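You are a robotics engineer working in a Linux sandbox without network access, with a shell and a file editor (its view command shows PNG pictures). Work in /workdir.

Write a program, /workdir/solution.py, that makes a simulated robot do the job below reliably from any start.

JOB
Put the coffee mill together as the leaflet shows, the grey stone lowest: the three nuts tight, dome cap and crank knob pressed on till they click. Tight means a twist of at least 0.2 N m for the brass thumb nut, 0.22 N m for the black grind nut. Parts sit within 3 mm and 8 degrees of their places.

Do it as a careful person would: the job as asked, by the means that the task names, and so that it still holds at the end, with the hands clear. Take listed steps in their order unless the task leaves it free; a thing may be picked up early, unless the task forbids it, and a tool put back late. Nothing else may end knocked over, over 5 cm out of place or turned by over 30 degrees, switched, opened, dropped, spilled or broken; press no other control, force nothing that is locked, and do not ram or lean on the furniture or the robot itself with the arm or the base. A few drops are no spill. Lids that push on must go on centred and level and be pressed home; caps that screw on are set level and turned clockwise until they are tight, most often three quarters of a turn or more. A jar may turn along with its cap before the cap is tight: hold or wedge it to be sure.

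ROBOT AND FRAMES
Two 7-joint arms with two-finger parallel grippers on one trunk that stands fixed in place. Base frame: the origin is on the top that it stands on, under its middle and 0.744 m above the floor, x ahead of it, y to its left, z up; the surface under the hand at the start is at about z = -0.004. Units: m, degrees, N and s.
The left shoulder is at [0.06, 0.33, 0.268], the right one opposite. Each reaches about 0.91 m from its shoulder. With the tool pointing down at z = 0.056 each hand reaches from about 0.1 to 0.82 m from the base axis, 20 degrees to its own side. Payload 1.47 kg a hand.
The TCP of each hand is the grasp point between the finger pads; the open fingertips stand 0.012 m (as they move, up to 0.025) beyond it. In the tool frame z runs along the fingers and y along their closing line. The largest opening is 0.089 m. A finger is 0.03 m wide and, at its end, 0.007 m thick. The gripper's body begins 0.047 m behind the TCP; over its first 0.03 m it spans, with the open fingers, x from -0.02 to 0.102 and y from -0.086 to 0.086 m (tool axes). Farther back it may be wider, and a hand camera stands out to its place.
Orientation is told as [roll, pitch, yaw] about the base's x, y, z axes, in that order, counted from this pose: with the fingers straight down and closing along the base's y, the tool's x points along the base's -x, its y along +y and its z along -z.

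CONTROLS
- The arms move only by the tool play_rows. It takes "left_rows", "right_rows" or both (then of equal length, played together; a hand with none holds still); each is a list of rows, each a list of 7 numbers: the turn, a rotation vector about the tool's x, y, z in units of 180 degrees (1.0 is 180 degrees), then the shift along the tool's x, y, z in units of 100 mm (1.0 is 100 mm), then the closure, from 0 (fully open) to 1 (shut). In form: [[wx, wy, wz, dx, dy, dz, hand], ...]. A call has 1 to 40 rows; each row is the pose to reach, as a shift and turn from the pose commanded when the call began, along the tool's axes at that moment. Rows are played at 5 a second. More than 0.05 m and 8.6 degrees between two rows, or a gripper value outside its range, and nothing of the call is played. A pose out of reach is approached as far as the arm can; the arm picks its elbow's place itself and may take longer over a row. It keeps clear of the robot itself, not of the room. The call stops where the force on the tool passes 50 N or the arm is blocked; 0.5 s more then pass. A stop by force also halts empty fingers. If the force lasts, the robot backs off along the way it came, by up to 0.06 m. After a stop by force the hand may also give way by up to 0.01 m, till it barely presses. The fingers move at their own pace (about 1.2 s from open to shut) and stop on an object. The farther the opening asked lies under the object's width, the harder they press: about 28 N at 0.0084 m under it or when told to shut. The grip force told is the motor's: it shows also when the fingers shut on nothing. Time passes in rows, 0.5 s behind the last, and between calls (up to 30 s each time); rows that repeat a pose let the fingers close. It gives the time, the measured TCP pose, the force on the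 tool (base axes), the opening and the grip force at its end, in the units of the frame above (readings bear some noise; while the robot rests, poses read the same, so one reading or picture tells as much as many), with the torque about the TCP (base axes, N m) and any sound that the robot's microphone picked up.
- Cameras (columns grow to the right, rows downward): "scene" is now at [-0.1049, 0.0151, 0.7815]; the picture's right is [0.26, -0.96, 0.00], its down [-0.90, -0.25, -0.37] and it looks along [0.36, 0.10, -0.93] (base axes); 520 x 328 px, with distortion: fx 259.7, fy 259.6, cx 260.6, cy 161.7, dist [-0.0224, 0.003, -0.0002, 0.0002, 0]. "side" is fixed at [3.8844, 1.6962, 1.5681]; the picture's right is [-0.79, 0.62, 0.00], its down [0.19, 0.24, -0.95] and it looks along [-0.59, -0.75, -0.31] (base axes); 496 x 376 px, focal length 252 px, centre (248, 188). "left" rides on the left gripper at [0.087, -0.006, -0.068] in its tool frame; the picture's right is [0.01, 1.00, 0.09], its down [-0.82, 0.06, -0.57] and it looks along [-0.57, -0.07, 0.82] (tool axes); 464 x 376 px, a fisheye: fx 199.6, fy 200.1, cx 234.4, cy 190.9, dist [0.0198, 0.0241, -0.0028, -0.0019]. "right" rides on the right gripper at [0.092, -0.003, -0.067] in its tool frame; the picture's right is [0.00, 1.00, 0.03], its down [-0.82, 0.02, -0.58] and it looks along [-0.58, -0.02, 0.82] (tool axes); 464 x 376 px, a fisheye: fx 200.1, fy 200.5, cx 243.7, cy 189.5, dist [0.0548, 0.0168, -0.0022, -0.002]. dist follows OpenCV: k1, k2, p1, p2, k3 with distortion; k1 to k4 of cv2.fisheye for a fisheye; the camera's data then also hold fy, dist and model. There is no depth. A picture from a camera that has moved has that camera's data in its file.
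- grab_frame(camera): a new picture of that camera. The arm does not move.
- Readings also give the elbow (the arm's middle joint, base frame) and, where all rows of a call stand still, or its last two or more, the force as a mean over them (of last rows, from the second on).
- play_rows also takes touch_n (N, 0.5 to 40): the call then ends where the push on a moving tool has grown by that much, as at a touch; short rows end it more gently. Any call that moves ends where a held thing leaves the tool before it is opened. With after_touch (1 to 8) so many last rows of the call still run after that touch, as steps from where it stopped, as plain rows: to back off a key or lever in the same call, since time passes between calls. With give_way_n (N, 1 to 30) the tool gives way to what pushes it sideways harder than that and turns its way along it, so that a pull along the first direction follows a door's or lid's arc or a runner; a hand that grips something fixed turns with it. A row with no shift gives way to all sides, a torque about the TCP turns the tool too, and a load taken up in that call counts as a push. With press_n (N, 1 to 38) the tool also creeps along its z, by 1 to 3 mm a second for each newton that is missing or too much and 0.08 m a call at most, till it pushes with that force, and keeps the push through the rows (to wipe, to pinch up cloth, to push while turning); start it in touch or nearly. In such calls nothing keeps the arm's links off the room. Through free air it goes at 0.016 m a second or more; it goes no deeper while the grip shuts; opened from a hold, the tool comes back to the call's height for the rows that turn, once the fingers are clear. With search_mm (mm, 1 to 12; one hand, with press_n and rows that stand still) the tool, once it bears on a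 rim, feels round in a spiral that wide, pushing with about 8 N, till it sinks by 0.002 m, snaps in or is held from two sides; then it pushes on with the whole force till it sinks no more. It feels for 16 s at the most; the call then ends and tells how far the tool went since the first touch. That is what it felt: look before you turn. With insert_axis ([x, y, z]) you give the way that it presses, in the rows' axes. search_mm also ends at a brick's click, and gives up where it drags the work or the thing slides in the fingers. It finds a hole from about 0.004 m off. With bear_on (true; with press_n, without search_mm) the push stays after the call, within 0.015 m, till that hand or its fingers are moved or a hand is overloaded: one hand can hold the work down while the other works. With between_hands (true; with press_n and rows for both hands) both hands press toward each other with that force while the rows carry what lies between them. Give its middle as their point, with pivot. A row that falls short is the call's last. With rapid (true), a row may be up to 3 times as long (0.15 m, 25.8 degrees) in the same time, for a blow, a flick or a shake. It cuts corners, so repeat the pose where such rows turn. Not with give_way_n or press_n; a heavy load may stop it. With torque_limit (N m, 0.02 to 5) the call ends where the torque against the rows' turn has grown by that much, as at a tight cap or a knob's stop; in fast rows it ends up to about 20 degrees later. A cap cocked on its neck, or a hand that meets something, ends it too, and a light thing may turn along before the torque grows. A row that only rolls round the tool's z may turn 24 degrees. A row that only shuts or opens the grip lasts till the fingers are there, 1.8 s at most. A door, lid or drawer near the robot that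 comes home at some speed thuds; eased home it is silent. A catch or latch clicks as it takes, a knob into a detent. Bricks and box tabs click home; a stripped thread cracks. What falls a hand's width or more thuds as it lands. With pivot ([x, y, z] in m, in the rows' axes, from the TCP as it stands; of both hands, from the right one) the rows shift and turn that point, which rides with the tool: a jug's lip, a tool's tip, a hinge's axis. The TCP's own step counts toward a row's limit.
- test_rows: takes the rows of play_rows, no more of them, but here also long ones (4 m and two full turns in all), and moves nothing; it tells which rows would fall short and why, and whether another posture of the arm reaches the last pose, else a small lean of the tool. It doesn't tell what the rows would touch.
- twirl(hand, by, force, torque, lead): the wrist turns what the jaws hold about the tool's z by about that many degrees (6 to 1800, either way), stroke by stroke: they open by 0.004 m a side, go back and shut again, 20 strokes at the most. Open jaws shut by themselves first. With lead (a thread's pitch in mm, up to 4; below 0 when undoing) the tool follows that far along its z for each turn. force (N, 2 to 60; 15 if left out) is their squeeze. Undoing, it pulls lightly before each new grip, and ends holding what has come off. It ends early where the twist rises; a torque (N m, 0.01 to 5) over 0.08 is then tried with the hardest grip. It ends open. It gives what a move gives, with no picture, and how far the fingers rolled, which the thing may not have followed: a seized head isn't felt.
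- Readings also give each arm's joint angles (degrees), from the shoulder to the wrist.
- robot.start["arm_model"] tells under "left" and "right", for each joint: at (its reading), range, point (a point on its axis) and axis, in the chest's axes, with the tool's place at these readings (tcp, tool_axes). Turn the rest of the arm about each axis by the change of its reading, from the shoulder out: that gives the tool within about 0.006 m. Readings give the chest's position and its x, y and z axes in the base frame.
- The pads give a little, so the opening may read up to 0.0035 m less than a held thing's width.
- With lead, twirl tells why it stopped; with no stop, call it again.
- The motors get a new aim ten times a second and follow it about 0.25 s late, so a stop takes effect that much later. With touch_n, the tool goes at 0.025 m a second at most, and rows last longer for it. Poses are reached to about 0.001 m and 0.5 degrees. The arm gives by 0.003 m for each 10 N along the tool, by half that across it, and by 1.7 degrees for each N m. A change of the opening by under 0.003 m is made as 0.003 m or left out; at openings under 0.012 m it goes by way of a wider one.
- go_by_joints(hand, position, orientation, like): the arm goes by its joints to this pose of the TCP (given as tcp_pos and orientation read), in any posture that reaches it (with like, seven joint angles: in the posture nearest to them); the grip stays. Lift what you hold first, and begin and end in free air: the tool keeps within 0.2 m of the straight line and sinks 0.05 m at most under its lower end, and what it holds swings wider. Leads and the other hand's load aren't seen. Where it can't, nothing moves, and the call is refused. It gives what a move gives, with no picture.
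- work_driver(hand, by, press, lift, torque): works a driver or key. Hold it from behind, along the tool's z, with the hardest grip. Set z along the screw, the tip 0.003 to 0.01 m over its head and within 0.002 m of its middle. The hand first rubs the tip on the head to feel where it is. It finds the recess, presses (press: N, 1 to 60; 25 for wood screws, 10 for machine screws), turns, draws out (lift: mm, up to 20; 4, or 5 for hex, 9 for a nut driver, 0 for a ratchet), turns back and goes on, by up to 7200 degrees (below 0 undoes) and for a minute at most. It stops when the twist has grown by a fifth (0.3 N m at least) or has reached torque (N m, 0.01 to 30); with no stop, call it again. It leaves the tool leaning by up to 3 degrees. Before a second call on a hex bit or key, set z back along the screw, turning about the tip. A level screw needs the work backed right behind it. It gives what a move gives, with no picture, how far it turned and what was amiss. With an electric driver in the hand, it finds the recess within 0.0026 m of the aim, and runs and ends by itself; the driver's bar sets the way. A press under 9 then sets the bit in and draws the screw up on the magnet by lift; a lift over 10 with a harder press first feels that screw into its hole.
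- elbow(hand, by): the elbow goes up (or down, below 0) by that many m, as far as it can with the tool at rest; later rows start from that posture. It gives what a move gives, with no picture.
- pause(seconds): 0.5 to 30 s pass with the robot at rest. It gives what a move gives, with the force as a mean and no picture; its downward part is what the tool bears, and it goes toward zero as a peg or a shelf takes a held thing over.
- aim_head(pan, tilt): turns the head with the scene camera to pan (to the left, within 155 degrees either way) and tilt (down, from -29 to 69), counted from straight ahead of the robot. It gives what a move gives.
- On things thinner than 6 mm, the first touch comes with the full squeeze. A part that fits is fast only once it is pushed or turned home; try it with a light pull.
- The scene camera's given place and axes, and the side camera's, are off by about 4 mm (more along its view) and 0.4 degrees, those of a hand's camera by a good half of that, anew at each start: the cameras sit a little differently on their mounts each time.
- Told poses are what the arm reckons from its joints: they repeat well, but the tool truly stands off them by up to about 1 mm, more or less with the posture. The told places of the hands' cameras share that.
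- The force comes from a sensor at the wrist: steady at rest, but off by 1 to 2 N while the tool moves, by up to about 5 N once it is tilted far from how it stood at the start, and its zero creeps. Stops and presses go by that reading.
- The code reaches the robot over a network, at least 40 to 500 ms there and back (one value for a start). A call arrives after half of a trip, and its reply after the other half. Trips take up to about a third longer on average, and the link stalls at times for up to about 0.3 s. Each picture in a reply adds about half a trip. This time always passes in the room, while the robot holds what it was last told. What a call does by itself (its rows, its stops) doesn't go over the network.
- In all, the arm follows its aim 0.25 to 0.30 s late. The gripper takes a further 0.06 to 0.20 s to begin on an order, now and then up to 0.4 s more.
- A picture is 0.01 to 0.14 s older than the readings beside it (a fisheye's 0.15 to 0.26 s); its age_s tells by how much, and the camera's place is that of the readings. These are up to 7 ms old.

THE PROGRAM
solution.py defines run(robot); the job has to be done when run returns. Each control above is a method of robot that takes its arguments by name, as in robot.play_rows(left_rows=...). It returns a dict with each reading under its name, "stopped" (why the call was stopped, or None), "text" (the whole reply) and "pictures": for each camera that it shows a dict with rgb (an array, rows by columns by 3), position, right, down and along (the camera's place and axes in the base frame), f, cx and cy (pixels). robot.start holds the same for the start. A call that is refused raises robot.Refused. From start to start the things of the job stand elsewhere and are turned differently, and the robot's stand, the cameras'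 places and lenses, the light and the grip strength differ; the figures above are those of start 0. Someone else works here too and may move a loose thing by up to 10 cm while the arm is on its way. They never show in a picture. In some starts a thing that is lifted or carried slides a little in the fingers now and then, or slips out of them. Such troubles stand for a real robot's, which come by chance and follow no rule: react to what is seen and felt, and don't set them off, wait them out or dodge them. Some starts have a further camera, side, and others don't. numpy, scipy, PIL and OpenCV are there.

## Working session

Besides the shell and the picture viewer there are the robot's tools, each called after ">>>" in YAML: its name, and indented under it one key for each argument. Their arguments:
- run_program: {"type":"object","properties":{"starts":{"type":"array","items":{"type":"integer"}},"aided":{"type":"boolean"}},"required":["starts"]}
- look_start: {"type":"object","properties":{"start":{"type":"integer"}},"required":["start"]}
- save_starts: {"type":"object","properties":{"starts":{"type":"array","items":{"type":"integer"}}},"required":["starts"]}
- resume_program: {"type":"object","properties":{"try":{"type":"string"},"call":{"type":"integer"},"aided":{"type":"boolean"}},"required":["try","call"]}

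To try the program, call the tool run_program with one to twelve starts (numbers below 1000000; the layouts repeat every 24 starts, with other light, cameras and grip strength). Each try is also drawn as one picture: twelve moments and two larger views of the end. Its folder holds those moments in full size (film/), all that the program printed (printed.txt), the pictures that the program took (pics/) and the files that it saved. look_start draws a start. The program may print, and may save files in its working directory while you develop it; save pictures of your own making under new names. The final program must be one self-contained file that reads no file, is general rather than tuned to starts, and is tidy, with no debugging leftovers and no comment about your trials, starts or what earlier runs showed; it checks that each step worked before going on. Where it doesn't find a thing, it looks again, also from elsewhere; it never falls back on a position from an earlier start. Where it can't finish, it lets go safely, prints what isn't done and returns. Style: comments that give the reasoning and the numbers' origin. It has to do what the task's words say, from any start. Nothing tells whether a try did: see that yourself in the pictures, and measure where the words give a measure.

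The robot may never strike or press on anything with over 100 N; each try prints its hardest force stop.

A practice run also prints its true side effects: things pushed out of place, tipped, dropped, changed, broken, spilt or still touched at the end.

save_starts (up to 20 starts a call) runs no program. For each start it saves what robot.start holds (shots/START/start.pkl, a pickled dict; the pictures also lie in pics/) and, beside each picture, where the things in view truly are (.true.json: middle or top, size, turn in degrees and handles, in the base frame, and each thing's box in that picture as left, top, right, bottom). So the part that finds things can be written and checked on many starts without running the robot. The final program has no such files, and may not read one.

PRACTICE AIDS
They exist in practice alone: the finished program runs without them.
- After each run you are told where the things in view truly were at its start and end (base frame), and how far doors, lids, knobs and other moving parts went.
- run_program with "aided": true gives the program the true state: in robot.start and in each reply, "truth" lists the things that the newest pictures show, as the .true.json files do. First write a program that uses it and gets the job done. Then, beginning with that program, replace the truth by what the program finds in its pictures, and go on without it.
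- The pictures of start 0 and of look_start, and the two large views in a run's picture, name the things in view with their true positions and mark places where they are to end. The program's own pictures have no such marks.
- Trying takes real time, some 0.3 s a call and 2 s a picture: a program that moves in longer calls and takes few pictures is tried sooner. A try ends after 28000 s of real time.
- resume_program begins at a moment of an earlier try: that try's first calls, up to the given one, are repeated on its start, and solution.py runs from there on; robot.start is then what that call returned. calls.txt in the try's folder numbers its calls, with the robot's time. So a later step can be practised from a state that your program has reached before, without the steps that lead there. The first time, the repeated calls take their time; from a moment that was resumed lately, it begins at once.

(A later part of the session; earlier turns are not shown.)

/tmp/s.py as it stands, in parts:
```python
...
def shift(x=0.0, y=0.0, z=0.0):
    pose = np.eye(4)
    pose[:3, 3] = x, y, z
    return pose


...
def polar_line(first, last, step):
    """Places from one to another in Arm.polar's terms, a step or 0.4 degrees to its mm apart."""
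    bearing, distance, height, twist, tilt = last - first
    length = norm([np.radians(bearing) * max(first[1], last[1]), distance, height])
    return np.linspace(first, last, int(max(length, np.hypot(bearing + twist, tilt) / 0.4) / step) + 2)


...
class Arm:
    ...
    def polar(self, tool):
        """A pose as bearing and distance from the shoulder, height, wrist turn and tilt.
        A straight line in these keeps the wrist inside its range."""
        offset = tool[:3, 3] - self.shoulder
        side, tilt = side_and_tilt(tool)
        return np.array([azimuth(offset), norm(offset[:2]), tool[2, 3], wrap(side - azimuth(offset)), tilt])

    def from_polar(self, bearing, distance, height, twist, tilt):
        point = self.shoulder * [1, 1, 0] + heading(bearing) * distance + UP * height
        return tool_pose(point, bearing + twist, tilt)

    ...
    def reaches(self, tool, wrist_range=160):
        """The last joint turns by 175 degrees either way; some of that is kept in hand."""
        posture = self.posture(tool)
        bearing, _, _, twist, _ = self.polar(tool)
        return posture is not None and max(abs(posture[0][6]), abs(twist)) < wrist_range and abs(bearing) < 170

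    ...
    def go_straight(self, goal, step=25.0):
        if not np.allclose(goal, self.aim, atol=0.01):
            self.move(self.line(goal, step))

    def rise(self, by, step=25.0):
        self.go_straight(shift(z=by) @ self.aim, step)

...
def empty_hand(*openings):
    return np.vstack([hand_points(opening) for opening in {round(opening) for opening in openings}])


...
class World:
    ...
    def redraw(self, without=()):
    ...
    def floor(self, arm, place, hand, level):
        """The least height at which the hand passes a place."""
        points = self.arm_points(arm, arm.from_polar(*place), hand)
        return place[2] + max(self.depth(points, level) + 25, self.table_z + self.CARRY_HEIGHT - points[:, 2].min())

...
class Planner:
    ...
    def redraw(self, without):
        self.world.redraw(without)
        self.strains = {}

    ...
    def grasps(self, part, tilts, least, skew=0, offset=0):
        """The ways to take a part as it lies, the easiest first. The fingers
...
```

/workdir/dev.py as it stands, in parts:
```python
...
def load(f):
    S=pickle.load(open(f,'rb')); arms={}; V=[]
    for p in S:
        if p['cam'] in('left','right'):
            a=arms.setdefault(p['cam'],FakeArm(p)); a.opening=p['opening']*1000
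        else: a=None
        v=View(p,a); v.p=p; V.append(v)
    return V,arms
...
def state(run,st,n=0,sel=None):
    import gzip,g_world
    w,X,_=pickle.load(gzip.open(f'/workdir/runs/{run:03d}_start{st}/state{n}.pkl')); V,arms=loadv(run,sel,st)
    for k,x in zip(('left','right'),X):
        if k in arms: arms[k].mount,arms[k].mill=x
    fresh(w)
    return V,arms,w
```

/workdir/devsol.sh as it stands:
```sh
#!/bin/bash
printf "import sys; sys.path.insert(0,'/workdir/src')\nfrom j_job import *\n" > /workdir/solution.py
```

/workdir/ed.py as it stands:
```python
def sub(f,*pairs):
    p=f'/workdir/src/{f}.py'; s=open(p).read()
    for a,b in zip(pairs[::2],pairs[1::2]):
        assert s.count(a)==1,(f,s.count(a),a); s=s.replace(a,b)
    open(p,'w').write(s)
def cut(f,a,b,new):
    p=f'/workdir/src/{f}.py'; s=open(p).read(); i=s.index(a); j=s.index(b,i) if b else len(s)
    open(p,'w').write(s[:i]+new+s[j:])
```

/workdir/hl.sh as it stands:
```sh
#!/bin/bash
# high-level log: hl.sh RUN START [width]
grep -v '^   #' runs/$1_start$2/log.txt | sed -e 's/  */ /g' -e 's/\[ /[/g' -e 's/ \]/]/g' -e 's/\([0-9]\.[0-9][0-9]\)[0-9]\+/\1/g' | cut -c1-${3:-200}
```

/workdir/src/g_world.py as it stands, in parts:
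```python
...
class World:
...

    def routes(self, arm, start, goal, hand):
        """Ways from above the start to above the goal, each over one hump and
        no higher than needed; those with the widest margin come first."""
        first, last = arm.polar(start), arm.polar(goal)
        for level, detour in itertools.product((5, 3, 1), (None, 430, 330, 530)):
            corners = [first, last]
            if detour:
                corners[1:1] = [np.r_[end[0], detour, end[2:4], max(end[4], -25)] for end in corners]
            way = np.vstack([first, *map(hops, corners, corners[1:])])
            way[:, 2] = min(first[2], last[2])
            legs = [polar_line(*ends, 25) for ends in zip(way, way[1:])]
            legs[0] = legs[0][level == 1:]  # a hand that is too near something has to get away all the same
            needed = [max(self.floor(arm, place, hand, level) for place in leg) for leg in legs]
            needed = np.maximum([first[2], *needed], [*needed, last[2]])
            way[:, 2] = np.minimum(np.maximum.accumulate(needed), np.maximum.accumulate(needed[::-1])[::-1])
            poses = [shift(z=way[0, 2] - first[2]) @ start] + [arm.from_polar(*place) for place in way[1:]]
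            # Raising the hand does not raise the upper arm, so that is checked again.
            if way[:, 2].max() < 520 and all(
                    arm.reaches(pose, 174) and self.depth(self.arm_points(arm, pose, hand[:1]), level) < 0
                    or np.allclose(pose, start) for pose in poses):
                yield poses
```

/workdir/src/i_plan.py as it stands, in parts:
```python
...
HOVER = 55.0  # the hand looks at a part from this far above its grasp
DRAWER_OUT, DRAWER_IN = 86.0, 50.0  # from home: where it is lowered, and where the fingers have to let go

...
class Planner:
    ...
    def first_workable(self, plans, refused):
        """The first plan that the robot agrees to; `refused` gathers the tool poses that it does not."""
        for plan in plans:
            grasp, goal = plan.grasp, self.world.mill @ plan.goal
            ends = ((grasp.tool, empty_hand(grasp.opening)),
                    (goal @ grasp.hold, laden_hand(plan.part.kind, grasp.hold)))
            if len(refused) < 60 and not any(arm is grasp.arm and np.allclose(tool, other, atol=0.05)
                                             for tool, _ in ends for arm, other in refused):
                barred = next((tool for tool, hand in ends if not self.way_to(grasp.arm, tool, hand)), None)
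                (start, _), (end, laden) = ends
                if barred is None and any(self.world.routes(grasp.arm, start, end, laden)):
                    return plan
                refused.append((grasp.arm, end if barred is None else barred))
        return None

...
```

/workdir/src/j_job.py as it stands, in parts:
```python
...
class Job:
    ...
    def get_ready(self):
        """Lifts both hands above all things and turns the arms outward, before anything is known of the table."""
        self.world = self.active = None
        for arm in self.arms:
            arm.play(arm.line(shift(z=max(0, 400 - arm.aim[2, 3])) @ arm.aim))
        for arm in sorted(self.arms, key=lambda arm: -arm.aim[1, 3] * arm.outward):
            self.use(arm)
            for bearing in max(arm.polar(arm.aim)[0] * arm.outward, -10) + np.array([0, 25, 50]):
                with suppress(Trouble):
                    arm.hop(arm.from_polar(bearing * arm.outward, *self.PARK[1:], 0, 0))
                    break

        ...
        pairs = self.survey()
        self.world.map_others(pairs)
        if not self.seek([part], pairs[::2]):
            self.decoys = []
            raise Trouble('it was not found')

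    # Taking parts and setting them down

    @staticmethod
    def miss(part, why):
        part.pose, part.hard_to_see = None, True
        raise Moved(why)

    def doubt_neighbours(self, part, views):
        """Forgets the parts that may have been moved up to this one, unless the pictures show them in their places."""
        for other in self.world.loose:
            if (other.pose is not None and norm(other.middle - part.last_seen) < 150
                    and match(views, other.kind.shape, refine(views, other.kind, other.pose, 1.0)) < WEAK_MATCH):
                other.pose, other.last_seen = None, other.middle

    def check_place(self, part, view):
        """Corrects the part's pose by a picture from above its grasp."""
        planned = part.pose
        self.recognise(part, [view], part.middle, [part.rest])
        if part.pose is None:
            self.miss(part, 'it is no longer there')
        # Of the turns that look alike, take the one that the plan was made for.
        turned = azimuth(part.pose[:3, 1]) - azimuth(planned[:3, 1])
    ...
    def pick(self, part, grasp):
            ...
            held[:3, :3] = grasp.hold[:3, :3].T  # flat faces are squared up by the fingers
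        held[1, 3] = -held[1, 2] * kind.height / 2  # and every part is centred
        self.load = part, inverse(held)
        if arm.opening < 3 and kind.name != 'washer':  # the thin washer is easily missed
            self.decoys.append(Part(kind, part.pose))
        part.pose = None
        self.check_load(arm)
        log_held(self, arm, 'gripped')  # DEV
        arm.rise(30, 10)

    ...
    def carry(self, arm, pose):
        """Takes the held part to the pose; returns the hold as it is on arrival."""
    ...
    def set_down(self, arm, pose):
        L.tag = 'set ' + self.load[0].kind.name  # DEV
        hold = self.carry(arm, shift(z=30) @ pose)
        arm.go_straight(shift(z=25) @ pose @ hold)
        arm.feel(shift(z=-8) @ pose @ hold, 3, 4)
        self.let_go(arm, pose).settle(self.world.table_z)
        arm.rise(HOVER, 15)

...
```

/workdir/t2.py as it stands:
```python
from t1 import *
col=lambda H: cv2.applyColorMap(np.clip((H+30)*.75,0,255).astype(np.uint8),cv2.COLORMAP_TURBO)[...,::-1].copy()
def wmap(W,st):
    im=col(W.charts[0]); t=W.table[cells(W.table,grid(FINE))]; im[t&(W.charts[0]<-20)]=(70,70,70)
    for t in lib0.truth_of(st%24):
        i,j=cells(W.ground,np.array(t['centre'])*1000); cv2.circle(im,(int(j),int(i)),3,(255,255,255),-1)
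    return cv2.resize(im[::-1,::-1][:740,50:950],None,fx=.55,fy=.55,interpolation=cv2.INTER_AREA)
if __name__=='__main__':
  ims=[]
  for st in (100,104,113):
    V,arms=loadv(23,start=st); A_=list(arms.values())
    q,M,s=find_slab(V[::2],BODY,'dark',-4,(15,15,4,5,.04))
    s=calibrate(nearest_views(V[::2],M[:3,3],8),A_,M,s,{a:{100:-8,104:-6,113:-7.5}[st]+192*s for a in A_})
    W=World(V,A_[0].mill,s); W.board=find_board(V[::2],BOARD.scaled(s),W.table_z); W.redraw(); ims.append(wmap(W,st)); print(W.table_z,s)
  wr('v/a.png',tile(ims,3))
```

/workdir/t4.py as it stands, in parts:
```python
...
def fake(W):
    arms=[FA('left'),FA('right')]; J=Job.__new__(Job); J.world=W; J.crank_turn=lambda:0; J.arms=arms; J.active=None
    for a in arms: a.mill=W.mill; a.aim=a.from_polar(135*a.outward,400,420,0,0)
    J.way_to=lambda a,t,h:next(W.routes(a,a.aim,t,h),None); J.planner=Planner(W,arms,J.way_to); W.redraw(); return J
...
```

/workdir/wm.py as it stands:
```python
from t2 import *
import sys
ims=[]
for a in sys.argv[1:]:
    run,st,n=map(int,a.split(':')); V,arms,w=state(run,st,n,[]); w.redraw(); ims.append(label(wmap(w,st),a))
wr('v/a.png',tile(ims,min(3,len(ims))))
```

```bash
cd /workdir && cat > t38.py <<'E'
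from t4 import *
V,arms,w=state(42,341,4,[]); J=fake(w); P=J.planner; part=w.loose[0]; P.redraw([part])
print(part.kind.name,part.middle)
G=P.grasps(part,part.kind.tilts,6); print(len(G))
for g in G[:24:8]:
    arm=g.arm; hand=empty_hand(g.opening)
    first,last=arm.polar(arm.aim),arm.polar(g.tool)
    print(arm.name,first.round(),last.round(),round(g.cost,1))
    for level,detour in itertools.product((3,),(None,430,330,250,220)):
        corners=[first,last]
        if detour: corners[1:1]=[np.r_[end[0],detour,end[2:4],max(end[4],-25)] for end in corners]
        way=np.vstack([first,*map(hops,corners,corners[1:])]); way[:,2]=min(first[2],last[2])
        legs=[polar_line(*e,25) for e in zip(way,way[1:])]
        print('  ',level,detour,[round(max(w.floor(arm,p,hand,level) for p in leg)) for leg in legs],[round(p[0]) for p in way])
E
python t38.py 2>&1 | cut -c1-220 | head -40; ./hl.sh 42 341 150 | tail -40 | cut -c1-170 | head -40
```

```text
casing [-120.4  -202.55   15.48]
4
right [-135.  400.  420.    0.   -0.] [148. 220.  36.  92.  33.] 1.2
   3 None [260, 63, 181, 919, 927] [-135, -78, -22, 35, 91, 148]
   3 430 [332, 333, 63, 165, 884, 947, 338, 323] [-135, -135, -78, -22, 35, 91, 148, 148, 148]
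   3 330 [255, 219, 63, 172, 919, 947, 323] [-135, -135, -78, -22, 35, 91, 148, 148]
   3 250 [255, 62, 63, 185, 919, 937, 66] [-135, -135, -78, -22, 35, 91, 148, 148]
   3 220 [255, 60, 62, 63, 85, 914, 898, 66] [-135, -135, -135, -78, -22, 35, 91, 148, 148]grep: runs/42_start341/log.txt: No such file or directory
```

```bash
cd /workdir && python - <<'E'
import pickle
s=pickle.load(open('shots/0/start.pkl','rb'))
for a in ('left','right'):
    m=s['arm_model'][a]
    js=m['joints'] if isinstance(m,dict) and 'joints' in m else m
    print(a,[ (j['range']) for j in js] if isinstance(js,list) else js.keys())
E
./hl.sh 042 341 150 | cut -c1-170 | sed -n '1,200p' | grep -n -i "casing" | head -30; grep -n "def wrap" -A4 src/a_geom.py; grep -n "polar(" src/*.py | cut -c1-140 | grep -v DEV
```

```text
left dict_keys(['at', 'range', 'point', 'axis', 'slides', 'tcp', 'tool_axes'])
right dict_keys(['at', 'range', 'point', 'axis', 'slides', 'tcp', 'tool_axes'])
8:seen casing 0.63 [193. -200. 15.] err[-0.01 -0.26 0.48] yaw 147 lean 0/0
27:PLAN casing left [-156.04 -223.69] 1.6 [-75.33 546.62 38.53 -89.67 -15.] [-88.8 478.45 38.53 -1.2 -15.]
28:close casing 0.48 [193. -201. 15.] err[-0.27 -0.58 0.48] yaw 147 lean 0/0
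29:final casing 0.86 [193. -201. 15.] err[-0.18 -0.67 0.48] yaw 147 lean 0/0
30:gripped casing w-0.5
31:TROUBLE set casing Trouble('stopped in row 1 (left hand): the held thing left the tool; the commanded pose is now the measured one')
32:guess casing 0.42 [-120. -203. 15.] err[0.44 -0.01 0.48] yaw 123 lean 0/180
34:close casing 0.70 [-120. -203. 15.] err[-0.4 0.45 0.48] yaw 123 lean 0/180
90:guess casing 0.09 [-0. -279. 26.] err[119.8 -75.58 10.71] yaw -149 lean 90/180
91:guess/ casing 0.11 [-12. -283. 20.] err[108.46 -79.94 5.41] yaw -56 lean 87/180
92:guess casing 0.11 [-147. -160. 26.] err[-26.65 42.74 10.71] yaw 160 lean 90/180
93:guess/ casing 0.17 [184. 33. 17.] err[303.52 236.22 1.86] yaw 123 lean 5/180
94:close casing 0.01 [191. 40. 26.] err[310.71 242.6 10.71] yaw -60 lean 90/180
96:guess/ casing 0.14 [463. 124. 32.] err[582.89 327.47 16.78] yaw 163 lean 81/180
97:TROUBLE confirm casing Trouble('it was not found')
98:guess casing 0.45 [-120. -203. 15.] err[0.4 -0. 0.48] yaw 123 lean 0/180
99:close casing 0.63 [-120. -203. 15.] err[-0.41 0.19 0.48] yaw 123 lean 0/180
101:TROUBLE confirm casing Trouble('no hand can bring it to its place')
102:guess casing 0.09 [-0. -279. 26.] err[119.91 -75.66 10.71] yaw -149 lean 90/180
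103:guess/ casing 0.11 [-12. -283. 21.] err[108.5 -80.35 5.95] yaw -56 lean 87/180
104:guess casing 0.08 [346. -111. 114.] err[465.56 91.76 99.46] yaw -81 lean 90/180
105:guess/ casing 0.14 [183. 34. 13.] err[302.62 236.58 -1.99] yaw 123 lean 6/180
106:TROUBLE confirm casing Trouble('it was not found')
107:guess casing 0.43 [-120. -203. 15.] err[0.35 -0.04 0.48] yaw 123 lean 0/180
108:close casing 0.51 [-120. -203. 15.] err[-0.21 0.42 0.48] yaw 123 lean 0/180
110:TROUBLE confirm casing Trouble('no hand can bring it to its place')
111:guess casing 0.09 [-0. -279. 26.] err[119.65 -75.59 10.71] yaw -149 lean 90/180
112:guess/ casing 0.13 [-12. -284. 22.] err[108.4 -80.66 6.74] yaw -58 lean 87/180
113:guess casing 0.09 [342. -102. 114.] err[462.1 100.62 99.46] yaw -135 lean 90/180
114:guess/ casing 0.14 [346. -109. 90.] err[466.49 93.71 74.75] yaw -131 lean 109/180
76:def wrap(angle, period=360.0):
77-    return (angle + period / 2) % period - period / 2
78-
79-
80-def azimuth(vector):
src/d_arm.py:94:    def polar(self, tool):
src/d_arm.py:101:    def from_polar(self, bearing, distance, height, twist, tilt):
src/d_arm.py:135:        bearing, _, _, twist, _ = self.polar(tool)
src/d_arm.py:148:        corners = [self.polar(pose) for pose in poses]
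src/d_arm.py:150:        poses = [self.from_polar(*place) for place in places[::-(len(places) // 40 + 1)][::-1]]
src/d_arm.py:153:            if 'every row is in reach' not in text: log('   test', self.name, self.polar(poses[-1]), len(poses), text[:200]
src/d_arm.py:219:        for place in hops(self.polar(self.aim), place):
src/d_arm.py:220:            self.hop(self.from_polar(*place))
src/devlog.py:57:    if getattr(L,'foreign',0): job.active=min(job.arms,key=lambda a:abs(a.polar(a.aim)[0]))
src/g_world.py:196:        points = self.arm_points(arm, arm.from_polar(*place), hand)
src/g_world.py:202:        first, last = arm.polar(start), arm.polar(goal)
src/g_world.py:214:            poses = [shift(z=way[0, 2] - first[2]) @ start] + [arm.from_polar(*place) for place in way[1:]]
src/i_plan.py:69:                    (_, distance, _, twist, _), elbow = arm.polar(tool), arm.posture(tool)[0][3]
src/j_job.py:42:            goal, hand = arm.from_polar(bearing * arm.outward, distance, height, 0, 0), empty_hand(arm.opening)
src/j_job.py:70:            log('noway', arm.name, arm.polar(arm.aim), arm.polar(goal), len(list(self.world.routes(arm, arm.aim, goal, hand)
src/j_job.py:117:            for bearing in max(arm.polar(arm.aim)[0] * arm.outward, -10) + np.array([0, 25, 50]):
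src/j_job.py:119:                    arm.hop(arm.from_polar(bearing * arm.outward, *self.PARK[1:], 0, 0))
src/j_job.py:596:        log('PLAN', plan.part.kind.name, plan.grasp.arm.name, 'mount' if plan.mounts else plan.goal[:2, 3], round(plan.gras
```

```bash
cd /workdir && python - <<'E'
import pickle
s=pickle.load(open('shots/0/start.pkl','rb'))
for a in ('left','right'):
    m=s['arm_model'][a]; print(a,m['range'])
E
python wm.py 42:341:4 2>&1 | tail -2
```

```text
left [[-175.0, 175.0], [-116.0, 118.0], [-175.0, 175.0], [-3.0, 181.0], [-175.0, 175.0], [-95.0, 178.0], [-175.0, 175.0]]
right [[-175.0, 175.0], [-116.0, 118.0], [-175.0, 175.0], [-3.0, 181.0], [-175.0, 175.0], [-95.0, 178.0], [-175.0, 175.0]]
```

```bash
cd /workdir && cat wm.py t4.py | cut -c1-200
```

```text
from t2 import *
import sys
ims=[]
for a in sys.argv[1:]:
    run,st,n=map(int,a.split(':')); V,arms,w=state(run,st,n,[]); w.redraw(); ims.append(label(wmap(w,st),a))
wr('v/a.png',tile(ims,min(3,len(ims))))
# planner dry run on the worlds of earlier runs: t4.py RUN:START ...
from dev import *
from j_job import *
from t_post import FA
import sys
def fake(W):
    arms=[FA('left'),FA('right')]; J=Job.__new__(Job); J.world=W; J.crank_turn=lambda:0; J.arms=arms; J.active=None
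    for a in arms: a.mill=W.mill; a.aim=a.from_polar(135*a.outward,400,420,0,0)
    J.way_to=lambda a,t,h:next(W.routes(a,a.aim,t,h),None); J.planner=Planner(W,arms,J.way_to); W.redraw(); return J
def dry(W):
    J=fake(W); P=J.planner; out=[]
    for part in list(W.loose):
        seats=J.seats(part.kind)
        for n in range(8):
            t=time.time(); plan=part.pose is not None and P.next_move(part,seats); t=time.time()-t
            if not plan: out.append(f'{part.kind.name} NONE {t:.0f}s'); plan=Plan(part,None,seats[0],True)
            else:
                g=plan.grasp; a,b=(g.arm.polar(p@g.hold) for p in(plan.part.pose,W.mill@plan.goal))
                way=next(W.routes(g.arm,shift(z=30)@plan.part.pose@g.hold,shift(z=30)@W.mill@plan.goal@g.hold,laden_hand(plan.part.kind,g.hold)),None)
                if not plan.mounts or g.cost>3 or t>8 or not way: out.append(f"{plan.part.kind.name[:6]}{'' if plan.mounts else '>T'} {g.arm.name[0]} c{g.cost:.0f} r{a[1]:.0f} t{a[4]:.0f}"+(f'>{b[4]:.
            plan.part.pose=W.mill@plan.goal
            if plan.mounts: break
            plan.part.settle(W.table_z)
        W.loose.remove(part); W.mounted.append(part)
        if 'nut' in part.kind.name:
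            try: a,_,s=J.turning_room(part); out.append(f'{a.name[0]}{s}')
            except Trouble: out.append('stroke NONE')
    return ', '.join(out)
def rebuilt(run,st,again=False):
    import os,t1,gzip
    f=f'/workdir/worlds/{st%24}.pkl'
    if again or not os.path.exists(f):
        V,w=t1.scene(run,st); W=World(V,w.mill,w.scale); W.board=w.board
        if run<30: W.others=np.maximum(W._other_things(V),np.where(grid(FINE)[...,0]<-150,290,-50)).astype(np.float32)
        W.charts=W.fixed=W.ground=None; pickle.dump(W,gzip.open(f,'wb',1))
    W=pickle.load(gzip.open(f)); W.redraw(); T=list(lib0.truth_of(st%24))
    for k in KINDS:
        t=next(t for t in T if NAMES.get(t['name'])==k.name); T.remove(t); k=k.scaled(W.scale); p=Part(k,true_pose(t,k)); W.loose.append(p)
        h=W.support(p.middle); p.settle(W.table_z+8*W.scale if k.name=='sleeve' else h)
    return W
if __name__=='__main__':
    for a in sys.argv[1:]:
        run,st=map(int,a.split(':')); print(st,dry(rebuilt(run,st)),flush=True)
```

View /workdir/v/a.png

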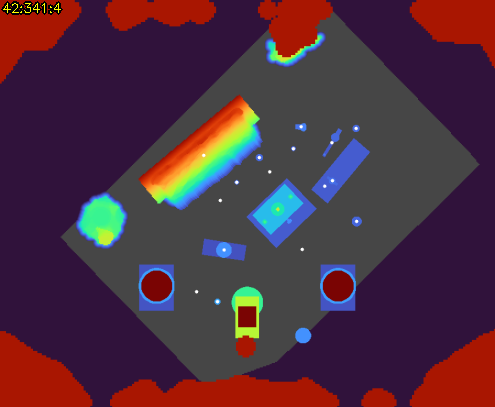

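```bash
cd /workdir && cat > t38.py <<'E'
from t4 import *
V,arms,w=state(42,341,4,[]); J=fake(w); P=J.planner; part=w.loose[0]; P.redraw([part])
arm=J.arms[1]; hand=empty_hand(70)
for level in (3,1):
  for d in (215,225,240):
    print(level,d,{(tw,ti):(round(max(w.floor(arm,np.array([b,d,36,tw,ti]),hand,level) for b in range(60,150,5))),int(arm.reaches(arm.from_polar(110,d,200,tw,ti),174))) for tw,ti in ((0,0),(0,-25),(90,0),(150,0),(120,0),(150,20))})
E
python t38.py 2>&1 | cut -c1-220 | head
```

```text
3 215 {(0, 0): (865, 1), (0, -25): (77, 0), (90, 0): (146, 1), (150, 0): (88, 1), (120, 0): (142, 1), (150, 20): (66, 1)}
3 225 {(0, 0): (865, 1), (0, -25): (825, 0), (90, 0): (889, 1), (150, 0): (136, 1), (120, 0): (888, 1), (150, 20): (89, 1)}
3 240 {(0, 0): (865, 1), (0, -25): (831, 0), (90, 0): (900, 1), (150, 0): (815, 1), (120, 0): (897, 1), (150, 20): (141, 1)}
1 215 {(0, 0): (865, 1), (0, -25): (66, 0), (90, 0): (138, 1), (150, 0): (62, 1), (120, 0): (112, 1), (150, 20): (66, 1)}
1 225 {(0, 0): (865, 1), (0, -25): (79, 0), (90, 0): (862, 1), (150, 0): (92, 1), (120, 0): (142, 1), (150, 20): (66, 1)}
1 240 {(0, 0): (865, 1), (0, -25): (828, 0), (90, 0): (892, 1), (150, 0): (142, 1), (120, 0): (892, 1), (150, 20): (139, 1)}
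```

```bash
cd /workdir && cp -r src src_042 && python - <<'E'
from ed import *
sub('g_world','''    def routes(self, arm, start, goal, hand):''','''    @staticmethod
    def detours(arm, *ends):
        """The corners of the straight way between two places, and of ways that swing round things."""
        yield []
        for distance in (430, 330, 530):
            yield [np.r_[end[0], distance, end[2:4], max(end[4], -25)] for end in ends]
        # Between its own shoulder and the robot's post, the hand passes only with its camera turned inward.
        inner = min(ends, key=lambda end: end[0] * arm.outward)
        if inner[0] * arm.outward < -100:
            yield [np.r_[end[0], 215, end[2], np.copysign(150, inner[3]), 0] for end in ends]

    def routes(self, arm, start, goal, hand):''',
'''        for level, detour in itertools.product((5, 3, 1), (None, 430, 330, 530)):
            corners = [first, last]
            if detour:
                corners[1:1] = [np.r_[end[0], detour, end[2:4], max(end[4], -25)] for end in corners]
''','''        for level, detour in itertools.product((5, 3, 1), self.detours(arm, first, last)):
            corners = [first, *detour, last]
''')
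sub('i_plan','''        for arm in self.arms:
            score -= 0.25''','''        # A part that slips may roll a good way, so it is kept from the table's edge and the robot's feet.
        score += 0.3 * (np.minimum(ndimage.distance_transform_edt(world.table) * COARSE, 220)
                        + np.minimum(points[..., 0], 200))
        for arm in self.arms:
            score -= 0.25''')
E
sed -i '$d' t37.py; timeout 500 python t37.py 2>&1 | cut -c1-150 | head -20; ls worlds
```

```text
casing [-120.4  -202.55   15.48]
4
right [148. 220.  36.  92.  33.] 1.2 False
74
right [146. 223.  39.  64.  15.] 1.7 True
right [145. 226.  39. -10.  15.] 2.2 True
right [147. 220.  37.  93.  25.] 2.4 True
right [143. 221.  39. -83.  15.] 2.8 True
right [146. 225.  39.  49.  15.] 3.1 True
right [ 146.  226.   39. -146.  -15.] 3.6 True
right [144. 229.  37. -24.  25.] 4.0 True
right [147. 223.  37.  78.  25.] 4.3 False
right [144. 224.  39. -54.  15.] 4.5 True
right [ 146.  222.   39. -101.  -15.] 4.9 True
1.pkl
10.pkl
12.pkl
14.pkl
16.pkl
19.pkl
22.pkl
3.pkl
4.pkl
5.pkl
7.pkl
8.pkl
9.pkl
```

```bash
cd /workdir; (python t4.py 42:1 42:3 42:4 42:5 42:7 42:8 42:9 > v/d1.txt 2>&1 &  python t4.py 42:10 42:12 42:14 42:16 42:19 42:22 > v/d2.txt 2>&1; wait); cat v/d1.txt v/d2.txt | cut -c1-330; df -h /workdir | tail -1
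```

```text
1 drawer>T l c1 r272 t0, l130, thumb  r c8 r523 t0, r130, l280, knob>T l c4 r575 t-35>43
3 r140, thumb  l c9 r552 t-0, l130, crank r c4 r649 t-0, l280, knob>T r c23 r753 t-25, knob>T l c2 r562 t25>-53
4 crank>T r c2 r598 t-15, drawer>T l c1 r326 t0, drawer r c3 r705 t-0, l110, thumb >T l c2 r263 t-0, thumb >T l c3 r478 t35>-45, l110, worm r c4 r710 t0, grind >T r c2 r361 t15, l280, knob>T l c4 r442 t0, knob>T l c2 r481 t25>-53
5 casing>T l c2 r546 t-15, l90, l110, worm>T r c4 r445 t-55, l280, knob>T r c2 r590 t25>-53
7 thumb >T r c1 r439 t0, spacer>T r c2 r448 t15, l90, l90, l280, knob>T l c2 r538 t25>-53
8 white  r c3 r107 t33, thumb >T l c3 r580 t15, l130, l130, l280, knob>T r c7 r855 t-45>33
9 r100, thumb  l c4 r393 t-0, l100, crank l c13 r597 t-0, spacer l c6 r493 t-0, l280, knob>T l c2 r538 t25>-53
10 drawer>T r c3 r530 t25, l130, r140, l280, knob>T r c5 r532 t25>-53
12 r140, l110, l280, knob>T l c3 r226 t25>-53
14 l130, thumb >T l c12 r371 t-25, l120, l280, knob>T l c2 r538 t25>-53
16 drawer>T l c0 r390 t0, thumb >T r c7 r526 t15, l130, thumb >T l c2 r424 t-15, l110, crank>T l c15 r693 t25 NOWAY, l280, knob>T l c1 r443 t0, knob>T r c3 r337 t-35>43
19 l130, l130, l280, cap l c5 r639 t0, knob>T l c1 r595 t-0, knob>T r c2 r457 t-35>43
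22 l90, r90, worm>T l c3 r152 t15, l280, knob>T r c2 r548 t25>-53
/dev/vda        252G   13G   69G  16% /
```

```bash
cd /workdir && python - <<'E'
from ed import *
sub('i_plan','''                if barred is None and any(self.world.routes(grasp.arm, start, end, laden)):''','''                if barred is None and any(self.world.routes(grasp.arm, *shift(z=LIFT) @ [start, end], laden)):''',
'''DRAWER_OUT, DRAWER_IN =''','''LIFT = 30.0  # a part is carried off from this height, and brought to it
DRAWER_OUT, DRAWER_IN =''')
sub('j_job','arm.rise(30, 10)','arm.rise(LIFT, 10)','''self.carry(arm, shift(z=30) @ pose)
        arm.go_straight(shift(z=25) @ pose @ hold)''','''self.carry(arm, shift(z=LIFT) @ pose)
        arm.go_straight(shift(z=LIFT - 5) @ pose @ hold)''')
E
python t4.py 42:16 | cut -c1-300; ./devsol.sh; cat solution.py; free -m | head -2
```

```text
16 drawer>T l c0 r390 t0, thumb >T r c7 r526 t15, l130, thumb >T l c2 r424 t-15, l110, crank>T l c15 r693 t25 NOWAY, l280, knob>T l c1 r443 t0, knob>T r c3 r337 t-35>43
import sys; sys.path.insert(0,'/workdir/src')
from j_job import *
               total        used        free      shared  buff/cache   available
Mem:            3984         405        3386          13         456        3579
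```

>>> run_program:
  starts: [360,361,362,363,364,365,366,367]
  aided: true

```text
start 360: the program ran to its end; ended at 2618 s after 1848 calls; force stops 0; side effects: none; picture: runs/043_start360/film.png
truly, at the start (base frame, m): grounds drawer middle [0.03, 0.137, 0.014], turned -44.0 degrees; grey bed stone middle [-0.015, -0.097, 0.005], turned 36.0 degrees; white runner stone middle [0.15, 0.463, 0.005], turned -73.0 degrees; square drive sleeve middle [0.235, 0.304, 0.046], turned 166.0 degrees; stone casing middle [0.107, -0.01, 0.015], turned 44.0 degrees; copper hopper middle [0.268, -0.067, 0.015], turned -117.0 degrees; feed worm middle [0.376, -0.14, 0.022], turned -53.0 degrees; mill crank middle [0.123, -0.184, 0.007], turned -41.0 degrees; thrust washer middle [0.256, 0.373, 0.015], turned 87.0 degrees; red spacer middle [0.41, 0.212, 0.003], turned 33.0 degrees; brass thumb nut middle [0.485, 0.557, 0.004], turned 91.0 degrees; brass thumb nut middle [0.335, 0.452, 0.004], turned 96.0 degrees; black grind nut middle [0.22, -0.278, 0.003], turned -83.0 degrees; dome cap middle [0.09, 0.219, 0.005], turned 165.0 degrees; crank knob middle [0.323, 0.198, 0.01], turned -141.0 degrees; parts board middle [0.255, 0.423, 0.01], turned 90.0 degrees
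truly, at the end (base frame, m): grounds drawer middle [0.21, 0.148, 0.022], turned 86.0 degrees; white runner stone middle [0.187, 0.151, 0.085], turned -96.0 degrees; stone casing middle [0.187, 0.149, 0.079], turned 14.0 degrees; copper hopper middle [0.187, 0.15, 0.117], turned -95.0 degrees; feed worm middle [0.187, 0.151, 0.119], turned -4.0 degrees; mill crank middle [0.189, 0.176, 0.155], turned 86.0 degrees; thrust washer middle [0.187, 0.15, 0.16], turned 63.0 degrees; brass thumb nut middle [0.193, 0.222, 0.109], turned 13.0 degrees; brass thumb nut middle [0.182, 0.079, 0.109], turned -53.0 degrees; black grind nut middle [0.187, 0.151, 0.181], turned 107.0 degrees; dome cap middle [0.187, 0.151, 0.199], turned -59.0 degrees; crank knob middle [0.193, 0.23, 0.169], turned 144.0 degrees; coffee pot middle [-0.169, 0.704, 0.092], turned 105.0 degrees; nail brush middle [-0.241, -0.77, 0.012], turned 111.0 degrees

start 361: the program ran to its end; ended at 1776 s after 1202 calls; force stops 0; side effects: none; picture: runs/043_start361/film.png
truly, at the start (base frame, m): grounds drawer middle [0.222, 0.549, 0.012], turned 35.0 degrees; grey bed stone middle [0.436, 0.273, 0.004], turned 40.0 degrees; white runner stone middle [0.348, 0.378, 0.004], turned 18.0 degrees; square drive sleeve middle [0.262, 0.034, 0.042], turned 46.0 degrees; stone casing middle [0.251, 0.365, 0.014], turned -24.0 degrees; copper hopper middle [0.42, 0.647, 0.014], turned 141.0 degrees; feed worm middle [0.422, 0.437, 0.02], turned 65.0 degrees; mill crank middle [0.436, 0.019, 0.006], turned 113.0 degrees; thrust washer middle [0.259, -0.025, 0.013], turned -73.0 degrees; red spacer middle [0.429, 0.105, 0.002], turned -103.0 degrees; brass thumb nut middle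 [0.59, -0.064, 0.003], turned -156.0 degrees; brass thumb nut middle [0.066, 0.193, 0.003], turned 170.0 degrees; black grind nut middle [0.492, 0.514, 0.002], turned -135.0 degrees; dome cap middle [0.34, -0.05, 0.004], turned -3.0 degrees; crank knob middle [0.545, 0.01, 0.009], turned -96.0 degrees; parts board middle [0.263, -0.074, 0.009], turned -83.0 degrees
truly, at the end (base frame, m): grounds drawer middle [0.309, 0.228, 0.02], turned -91.0 degrees; stone casing middle [0.331, 0.227, 0.073], turned -174.0 degrees; copper hopper middle [0.331, 0.226, 0.109], turned 89.0 degrees; feed worm middle [0.331, 0.227, 0.111], turned -90.0 degrees; mill crank middle [0.33, 0.204, 0.145], turned -91.0 degrees; thrust washer middle [0.33, 0.227, 0.15], turned -108.0 degrees; brass thumb nut middle [0.33, 0.159, 0.102], turned -79.0 degrees; brass thumb nut middle [0.331, 0.295, 0.102], turned 81.0 degrees; black grind nut middle [0.331, 0.227, 0.169], turned -2.0 degrees; dome cap middle [0.331, 0.227, 0.187], turned -63.0 degrees; crank knob middle [0.329, 0.153, 0.158], turned -73.0 degrees

start 362: the program ran to its end; ended at 3064 s after 2125 calls; force stops 0; side effects: none; picture: runs/043_start362/film.png
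truly, at the start (base frame, m): grounds drawer middle [0.432, 0.369, 0.014], turned 53.0 degrees; grey bed stone middle [0.284, 0.393, 0.005], turned 10.0 degrees; white runner stone middle [0.188, 0.327, 0.005], turned 119.0 degrees; square drive sleeve middle [0.285, 0.066, 0.047], turned 41.0 degrees; stone casing middle [0.195, 0.246, 0.016], turned -146.0 degrees; copper hopper middle [0.56, 0.514, 0.016], turned -101.0 degrees; feed worm middle [0.201, 0.552, 0.022], turned -180.0 degrees; mill crank middle [0.405, -0.069, 0.008], turned 170.0 degrees; thrust washer middle [0.262, 0.006, 0.015], turned -119.0 degrees; red spacer middle [0.348, 0.048, 0.003], turned -135.0 degrees; brass thumb nut middle [0.104, -0.098, 0.005], turned -24.0 degrees; brass thumb nut middle [0.196, 0.145, 0.005], turned 85.0 degrees; black grind nut middle [0.441, 0.127, 0.004], turned 161.0 degrees; dome cap middle [0.503, 0.133, 0.005], turned 104.0 degrees; crank knob middle [0.481, -0.181, 0.01], turned -177.0 degrees; parts board middle [0.256, -0.045, 0.011], turned -97.0 degrees
truly, at the end (base frame, m): grounds drawer middle [0.325, 0.224, 0.023], turned -97.0 degrees; grey bed stone middle [0.349, 0.221, 0.07], turned 173.0 degrees; white runner stone middle [0.454, 0.023, 0.005], turned -119.0 degrees; square drive sleeve middle [0.247, 0.111, 0.003], turned 79.0 degrees; stone casing middle [0.375, -0.161, 0.016], turned 169.0 degrees; copper hopper middle [0.56, 0.514, 0.016], turned -101.0 degrees; mill crank middle [0.405, -0.069, 0.008], turned 170.0 degrees; thrust washer middle [0.262, 0.006, 0.015], turned -119.0 degrees; red spacer middle [0.348, 0.048, 0.003], turned -135.0 degrees; brass thumb nut middle [0.104, -0.098, 0.005], turned -24.0 degrees;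 brass thumb nut middle [0.196, 0.145, 0.005], turned 85.0 degrees; black grind nut middle [0.441, 0.127, 0.004], turned 161.0 degrees; dome cap middle [0.503, 0.133, 0.005], turned 104.0 degrees; crank knob middle [0.481, -0.181, 0.01], turned -177.0 degrees
Stopped at the sleeve: no hand can bring it to its place. Not done: sleeve, white stone, casing, hopper, thumb nut, thumb nut, worm, crank, washer, spacer, grind nut, cap, knob, setting of the crank.

start 363: the program ran to its end; ended at 1928 s after 1192 calls; force stops 0; side effects: none; picture: runs/043_start363/film.png
truly, at the start (base frame, m): grounds drawer middle [0.358, -0.273, 0.017], turned -125.0 degrees; grey bed stone middle [0.487, 0.474, 0.008], turned 38.0 degrees; white runner stone middle [0.421, 0.379, 0.008], turned 179.0 degrees; square drive sleeve middle [0.182, 0.075, 0.048], turned -68.0 degrees; stone casing middle [0.34, 0.507, 0.018], turned -92.0 degrees; copper hopper middle [0.591, 0.407, 0.018], turned -110.0 degrees; feed worm middle [0.392, 0.281, 0.024], turned -131.0 degrees; mill crank middle [0.238, 0.313, 0.011], turned 34.0 degrees; thrust washer middle [0.188, 0.015, 0.018], turned -82.0 degrees; red spacer middle [0.459, 0.018, 0.006], turned -161.0 degrees; brass thumb nut middle [0.517, -0.054, 0.007], turned 123.0 degrees; brass thumb nut middle [0.137, -0.217, 0.007], turned -122.0 degrees; black grind nut middle [0.383, -0.034, 0.006], turned -19.0 degrees; dome cap middle [0.48, -0.148, 0.008], turned 2.0 degrees; crank knob middle [0.567, 0.234, 0.013], turned -96.0 degrees; parts board middle [0.202, -0.035, 0.013], turned -80.0 degrees
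truly, at the end (base frame, m): grounds drawer middle [0.355, 0.158, 0.025], turned -96.0 degrees; grey bed stone middle [0.377, 0.156, 0.069], turned 173.0 degrees; white runner stone middle [0.378, 0.156, 0.086], turned 176.0 degrees; stone casing middle [0.378, 0.156, 0.08], turned 133.0 degrees; copper hopper middle [0.378, 0.155, 0.117], turned -96.0 degrees; feed worm middle [0.377, 0.156, 0.119], turned 85.0 degrees; mill crank middle [0.375, 0.132, 0.154], turned -97.0 degrees; brass thumb nut middle [0.37, 0.087, 0.109], turned 25.0 degrees; brass thumb nut middle [0.385, 0.225, 0.109], turned -151.0 degrees; black grind nut middle [0.377, 0.156, 0.179], turned -64.0 degrees; dome cap middle [0.377, 0.156, 0.196], turned -42.0 degrees; crank knob middle [0.369, 0.08, 0.168], turned 115.0 degrees

start 364: the program ran to its end; ended at 1912 s after 1388 calls; force stops 0; side effects: none; picture: runs/043_start364/film.png
truly, at the start (base frame, m): grounds drawer middle [0.246, 0.598, 0.008], turned 5.0 degrees; grey bed stone middle [0.392, 0.398, 0.0], turned -60.0 degrees; white runner stone middle [0.528, 0.359, 0.0], turned -157.0 degrees; square drive sleeve middle [0.277, 0.021, 0.038], turned 64.0 degrees; stone casing middle [0.13, 0.128, 0.01], turned 12.0 degrees; copper hopper middle [0.424, 0.546, 0.01], turned 49.0 degrees; feed worm middle [0.235, 0.358, 0.016], turned -148.0 degrees; mill crank middle [0.17, 0.248, 0.002], turned -173.0 degrees; thrust washer middle [0.283, -0.017, 0.009], turned 98.0 degrees; red spacer middle [0.407, -0.082, -0.002], turned 64.0 degrees; brass thumb nut middle [0.391, 0.041, -0.001], turned -97.0 degrees; brass thumb nut middle [0.226, 0.124, 0.003], turned 85.0 degrees; black grind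 nut middle [0.091, 0.028, -0.002], turned -35.0 degrees; dome cap middle [0.215, 0.072, 0.0], turned -14.0 degrees; crank knob middle [0.458, 0.137, 0.005], turned -99.0 degrees; leaflet middle [0.626, 0.082, 0.121], turned -106.0 degrees
truly, at the end (base frame, m): grounds drawer middle [0.33, 0.2, 0.016], turned -95.0 degrees; stone casing middle [0.352, 0.199, 0.069], turned -2.0 degrees; copper hopper middle [0.351, 0.198, 0.105], turned 86.0 degrees; feed worm middle [0.352, 0.199, 0.106], turned 86.0 degrees; mill crank middle [0.35, 0.176, 0.14], turned -95.0 degrees; red spacer middle [0.352, 0.198, 0.153], turned 40.0 degrees; brass thumb nut middle [0.346, 0.131, 0.097], turned 154.0 degrees; brass thumb nut middle [0.357, 0.265, 0.097], turned -5.0 degrees; black grind nut middle [0.351, 0.198, 0.165], turned 88.0 degrees; dome cap middle [0.351, 0.198, 0.181], turned -60.0 degrees; crank knob middle [0.345, 0.125, 0.154], turned -38.0 degrees

start 365: the program ran to its end; ended at 1798 s after 1242 calls; force stops 0; side effects: none; picture: runs/043_start365/film.png
truly, at the start (base frame, m): grounds drawer middle [0.475, -0.081, 0.014], turned -157.0 degrees; grey bed stone middle [0.371, 0.098, 0.006], turned 161.0 degrees; white runner stone middle [0.038, 0.184, 0.006], turned 49.0 degrees; square drive sleeve middle [0.423, -0.281, 0.043], turned -8.0 degrees; stone casing middle [0.193, -0.2, 0.015], turned -147.0 degrees; copper hopper middle [0.191, 0.085, 0.015], turned -99.0 degrees; feed worm middle [0.003, 0.109, 0.021], turned -47.0 degrees; mill crank middle [0.58, -0.307, 0.008], turned 148.0 degrees; thrust washer middle [0.442, -0.309, 0.015], turned -40.0 degrees; red spacer middle [0.559, -0.167, 0.004],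 turned -103.0 degrees; brass thumb nut middle [0.527, -0.044, 0.005], turned -122.0 degrees; brass thumb nut middle [0.632, -0.396, 0.005], turned 157.0 degrees; black grind nut middle [0.294, -0.397, 0.004], turned 136.0 degrees; dome cap middle [0.437, 0.039, 0.006], turned 119.0 degrees; crank knob middle [0.638, -0.196, 0.01], turned 84.0 degrees; leaflet middle [0.535, 0.158, 0.121], turned -50.0 degrees
truly, at the end (base frame, m): grounds drawer middle [0.324, -0.125, 0.022], turned -46.0 degrees; grey bed stone middle [0.339, -0.11, 0.064], turned -138.0 degrees; white runner stone middle [0.339, -0.11, 0.079], turned 44.0 degrees; stone casing middle [0.339, -0.11, 0.073], turned -101.0 degrees; copper hopper middle [0.339, -0.11, 0.108], turned -46.0 degrees; feed worm middle [0.339, -0.111, 0.11], turned 135.0 degrees; mill crank middle [0.354, -0.127, 0.143], turned -47.0 degrees; thrust washer middle [0.339, -0.111, 0.148], turned -71.0 degrees; brass thumb nut middle [0.293, -0.063, 0.101], turned 132.0 degrees; brass thumb nut middle [0.385, -0.158, 0.101], turned -105.0 degrees; black grind nut middle [0.339, -0.11, 0.167], turned -103.0 degrees; dome cap middle [0.339, -0.11, 0.183], turned -151.0 degrees; crank knob middle [0.389, -0.163, 0.156], turned -166.0 degrees; corner post middle [-0.345, 0.733, 0.061], turned 44.0 degrees; corner post middle [-0.382, 0.771, 0.061], turned 44.0 degrees

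start 366: the program ran to its end; ended at 1491 s after 1136 calls; force stops 0; side effects: none; picture: runs/043_start366/film.png
truly, at the start (base frame, m): grounds drawer middle [0.451, 0.281, 0.007], turned -146.0 degrees; grey bed stone middle [0.358, 0.625, -0.001], turned 63.0 degrees; white runner stone middle [0.272, 0.534, -0.001], turned -140.0 degrees; square drive sleeve middle [0.206, 0.129, 0.036], turned 125.0 degrees; stone casing middle [0.431, 0.108, 0.009], turned 85.0 degrees; copper hopper middle [0.48, 0.438, 0.009], turned -109.0 degrees; feed worm middle [0.416, 0.506, 0.014], turned 17.0 degrees; mill crank middle [0.574, -0.126, 0.001], turned 37.0 degrees; thrust washer middle [0.201, 0.06, 0.008], turned 121.0 degrees; red spacer middle [0.406, 0.051, -0.003], turned 133.0 degrees; brass thumb nut middle [0.307, -0.178, -0.001], turned 83.0 degrees; brass thumb nut middle [0.342, 0.008, -0.001], turned -58.0 degrees; black grind nut middle [0.358, -0.185, -0.002], turned -56.0 degrees; dome cap middle [0.363, 0.055, -0.001], turned -75.0 degrees; crank knob middle [0.344, -0.05, 0.004], turned 48.0 degrees; parts board middle [0.218, 0.016, 0.004], turned -75.0 degrees
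truly, at the end (base frame, m): grounds drawer middle [0.326, 0.218, 0.015], turned -95.0 degrees; stone casing middle [0.347, 0.215, 0.066], turned 40.0 degrees; copper hopper middle [0.346, 0.216, 0.1], turned -95.0 degrees; feed worm middle [0.347, 0.217, 0.102], turned -4.0 degrees; mill crank middle [0.345, 0.194, 0.135], turned -95.0 degrees; thrust washer middle [0.346, 0.217, 0.139], turned 20.0 degrees; brass thumb nut middle [0.352, 0.281, 0.093], turned 2.0 degrees; brass thumb nut middle [0.341, 0.152, 0.093], turned 111.0 degrees; black grind nut middle [0.346, 0.216, 0.158], turned 140.0 degrees; dome cap middle [0.346, 0.216, 0.174], turned -179.0 degrees; crank knob middle [0.34, 0.145, 0.147], turned 133.0 degrees

start 367: the program ran to its end; ended at 1431 s after 1136 calls; force stops 0; side effects: none; picture: runs/043_start367/film.png
truly, at the start (base frame, m): grounds drawer middle [0.422, 0.173, 0.006], turned -100.0 degrees; grey bed stone middle [0.369, 0.4, -0.002], turned -157.0 degrees; white runner stone middle [0.174, 0.628, -0.002], turned -10.0 degrees; square drive sleeve middle [0.169, -0.021, 0.034], turned 140.0 degrees; stone casing middle [0.08, 0.443, 0.008], turned -40.0 degrees; copper hopper middle [0.401, 0.521, 0.008], turned 173.0 degrees; feed worm middle [0.146, 0.544, 0.013], turned 129.0 degrees; mill crank middle [0.493, -0.174, 0.001], turned 9.0 degrees; thrust washer middle [0.166, -0.08, 0.007], turned -111.0 degrees; red spacer middle [0.141, 0.111, -0.003], turned 172.0 degrees; brass thumb nut middle [0.097, 0.107, -0.002], turned 119.0 degrees; brass thumb nut middle [0.132, 0.055, -0.002], turned 98.0 degrees; black grind nut middle [0.296, -0.014, -0.003], turned 67.0 degrees; dome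 cap middle [0.374, 0.093, -0.002], turned 100.0 degrees; crank knob middle [0.286, -0.166, 0.003], turned -111.0 degrees; leaflet middle [0.592, 0.087, 0.124], turned -90.0 degrees
truly, at the end (base frame, m): grounds drawer middle [0.245, 0.149, 0.014], turned -94.0 degrees; white runner stone middle [0.265, 0.149, 0.069], turned -92.0 degrees; square drive sleeve middle [0.265, 0.149, 0.097], turned -92.0 degrees; stone casing middle [0.265, 0.149, 0.063], turned 156.0 degrees; copper hopper middle [0.265, 0.149, 0.097], turned -94.0 degrees; feed worm middle [0.265, 0.149, 0.098], turned -5.0 degrees; mill crank middle [0.263, 0.127, 0.13], turned -95.0 degrees; thrust washer middle [0.265, 0.149, 0.135], turned 123.0 degrees; red spacer middle [0.265, 0.149, 0.142], turned -116.0 degrees; brass thumb nut middle [0.261, 0.086, 0.09], turned -137.0 degrees; brass thumb nut middle [0.269, 0.212, 0.09], turned 27.0 degrees; black grind nut middle [0.265, 0.149, 0.153], turned 26.0 degrees; dome cap middle [0.265, 0.149, 0.169], turned 160.0 degrees; crank knob middle [0.259, 0.079, 0.143], turned -107.0 degrees
```

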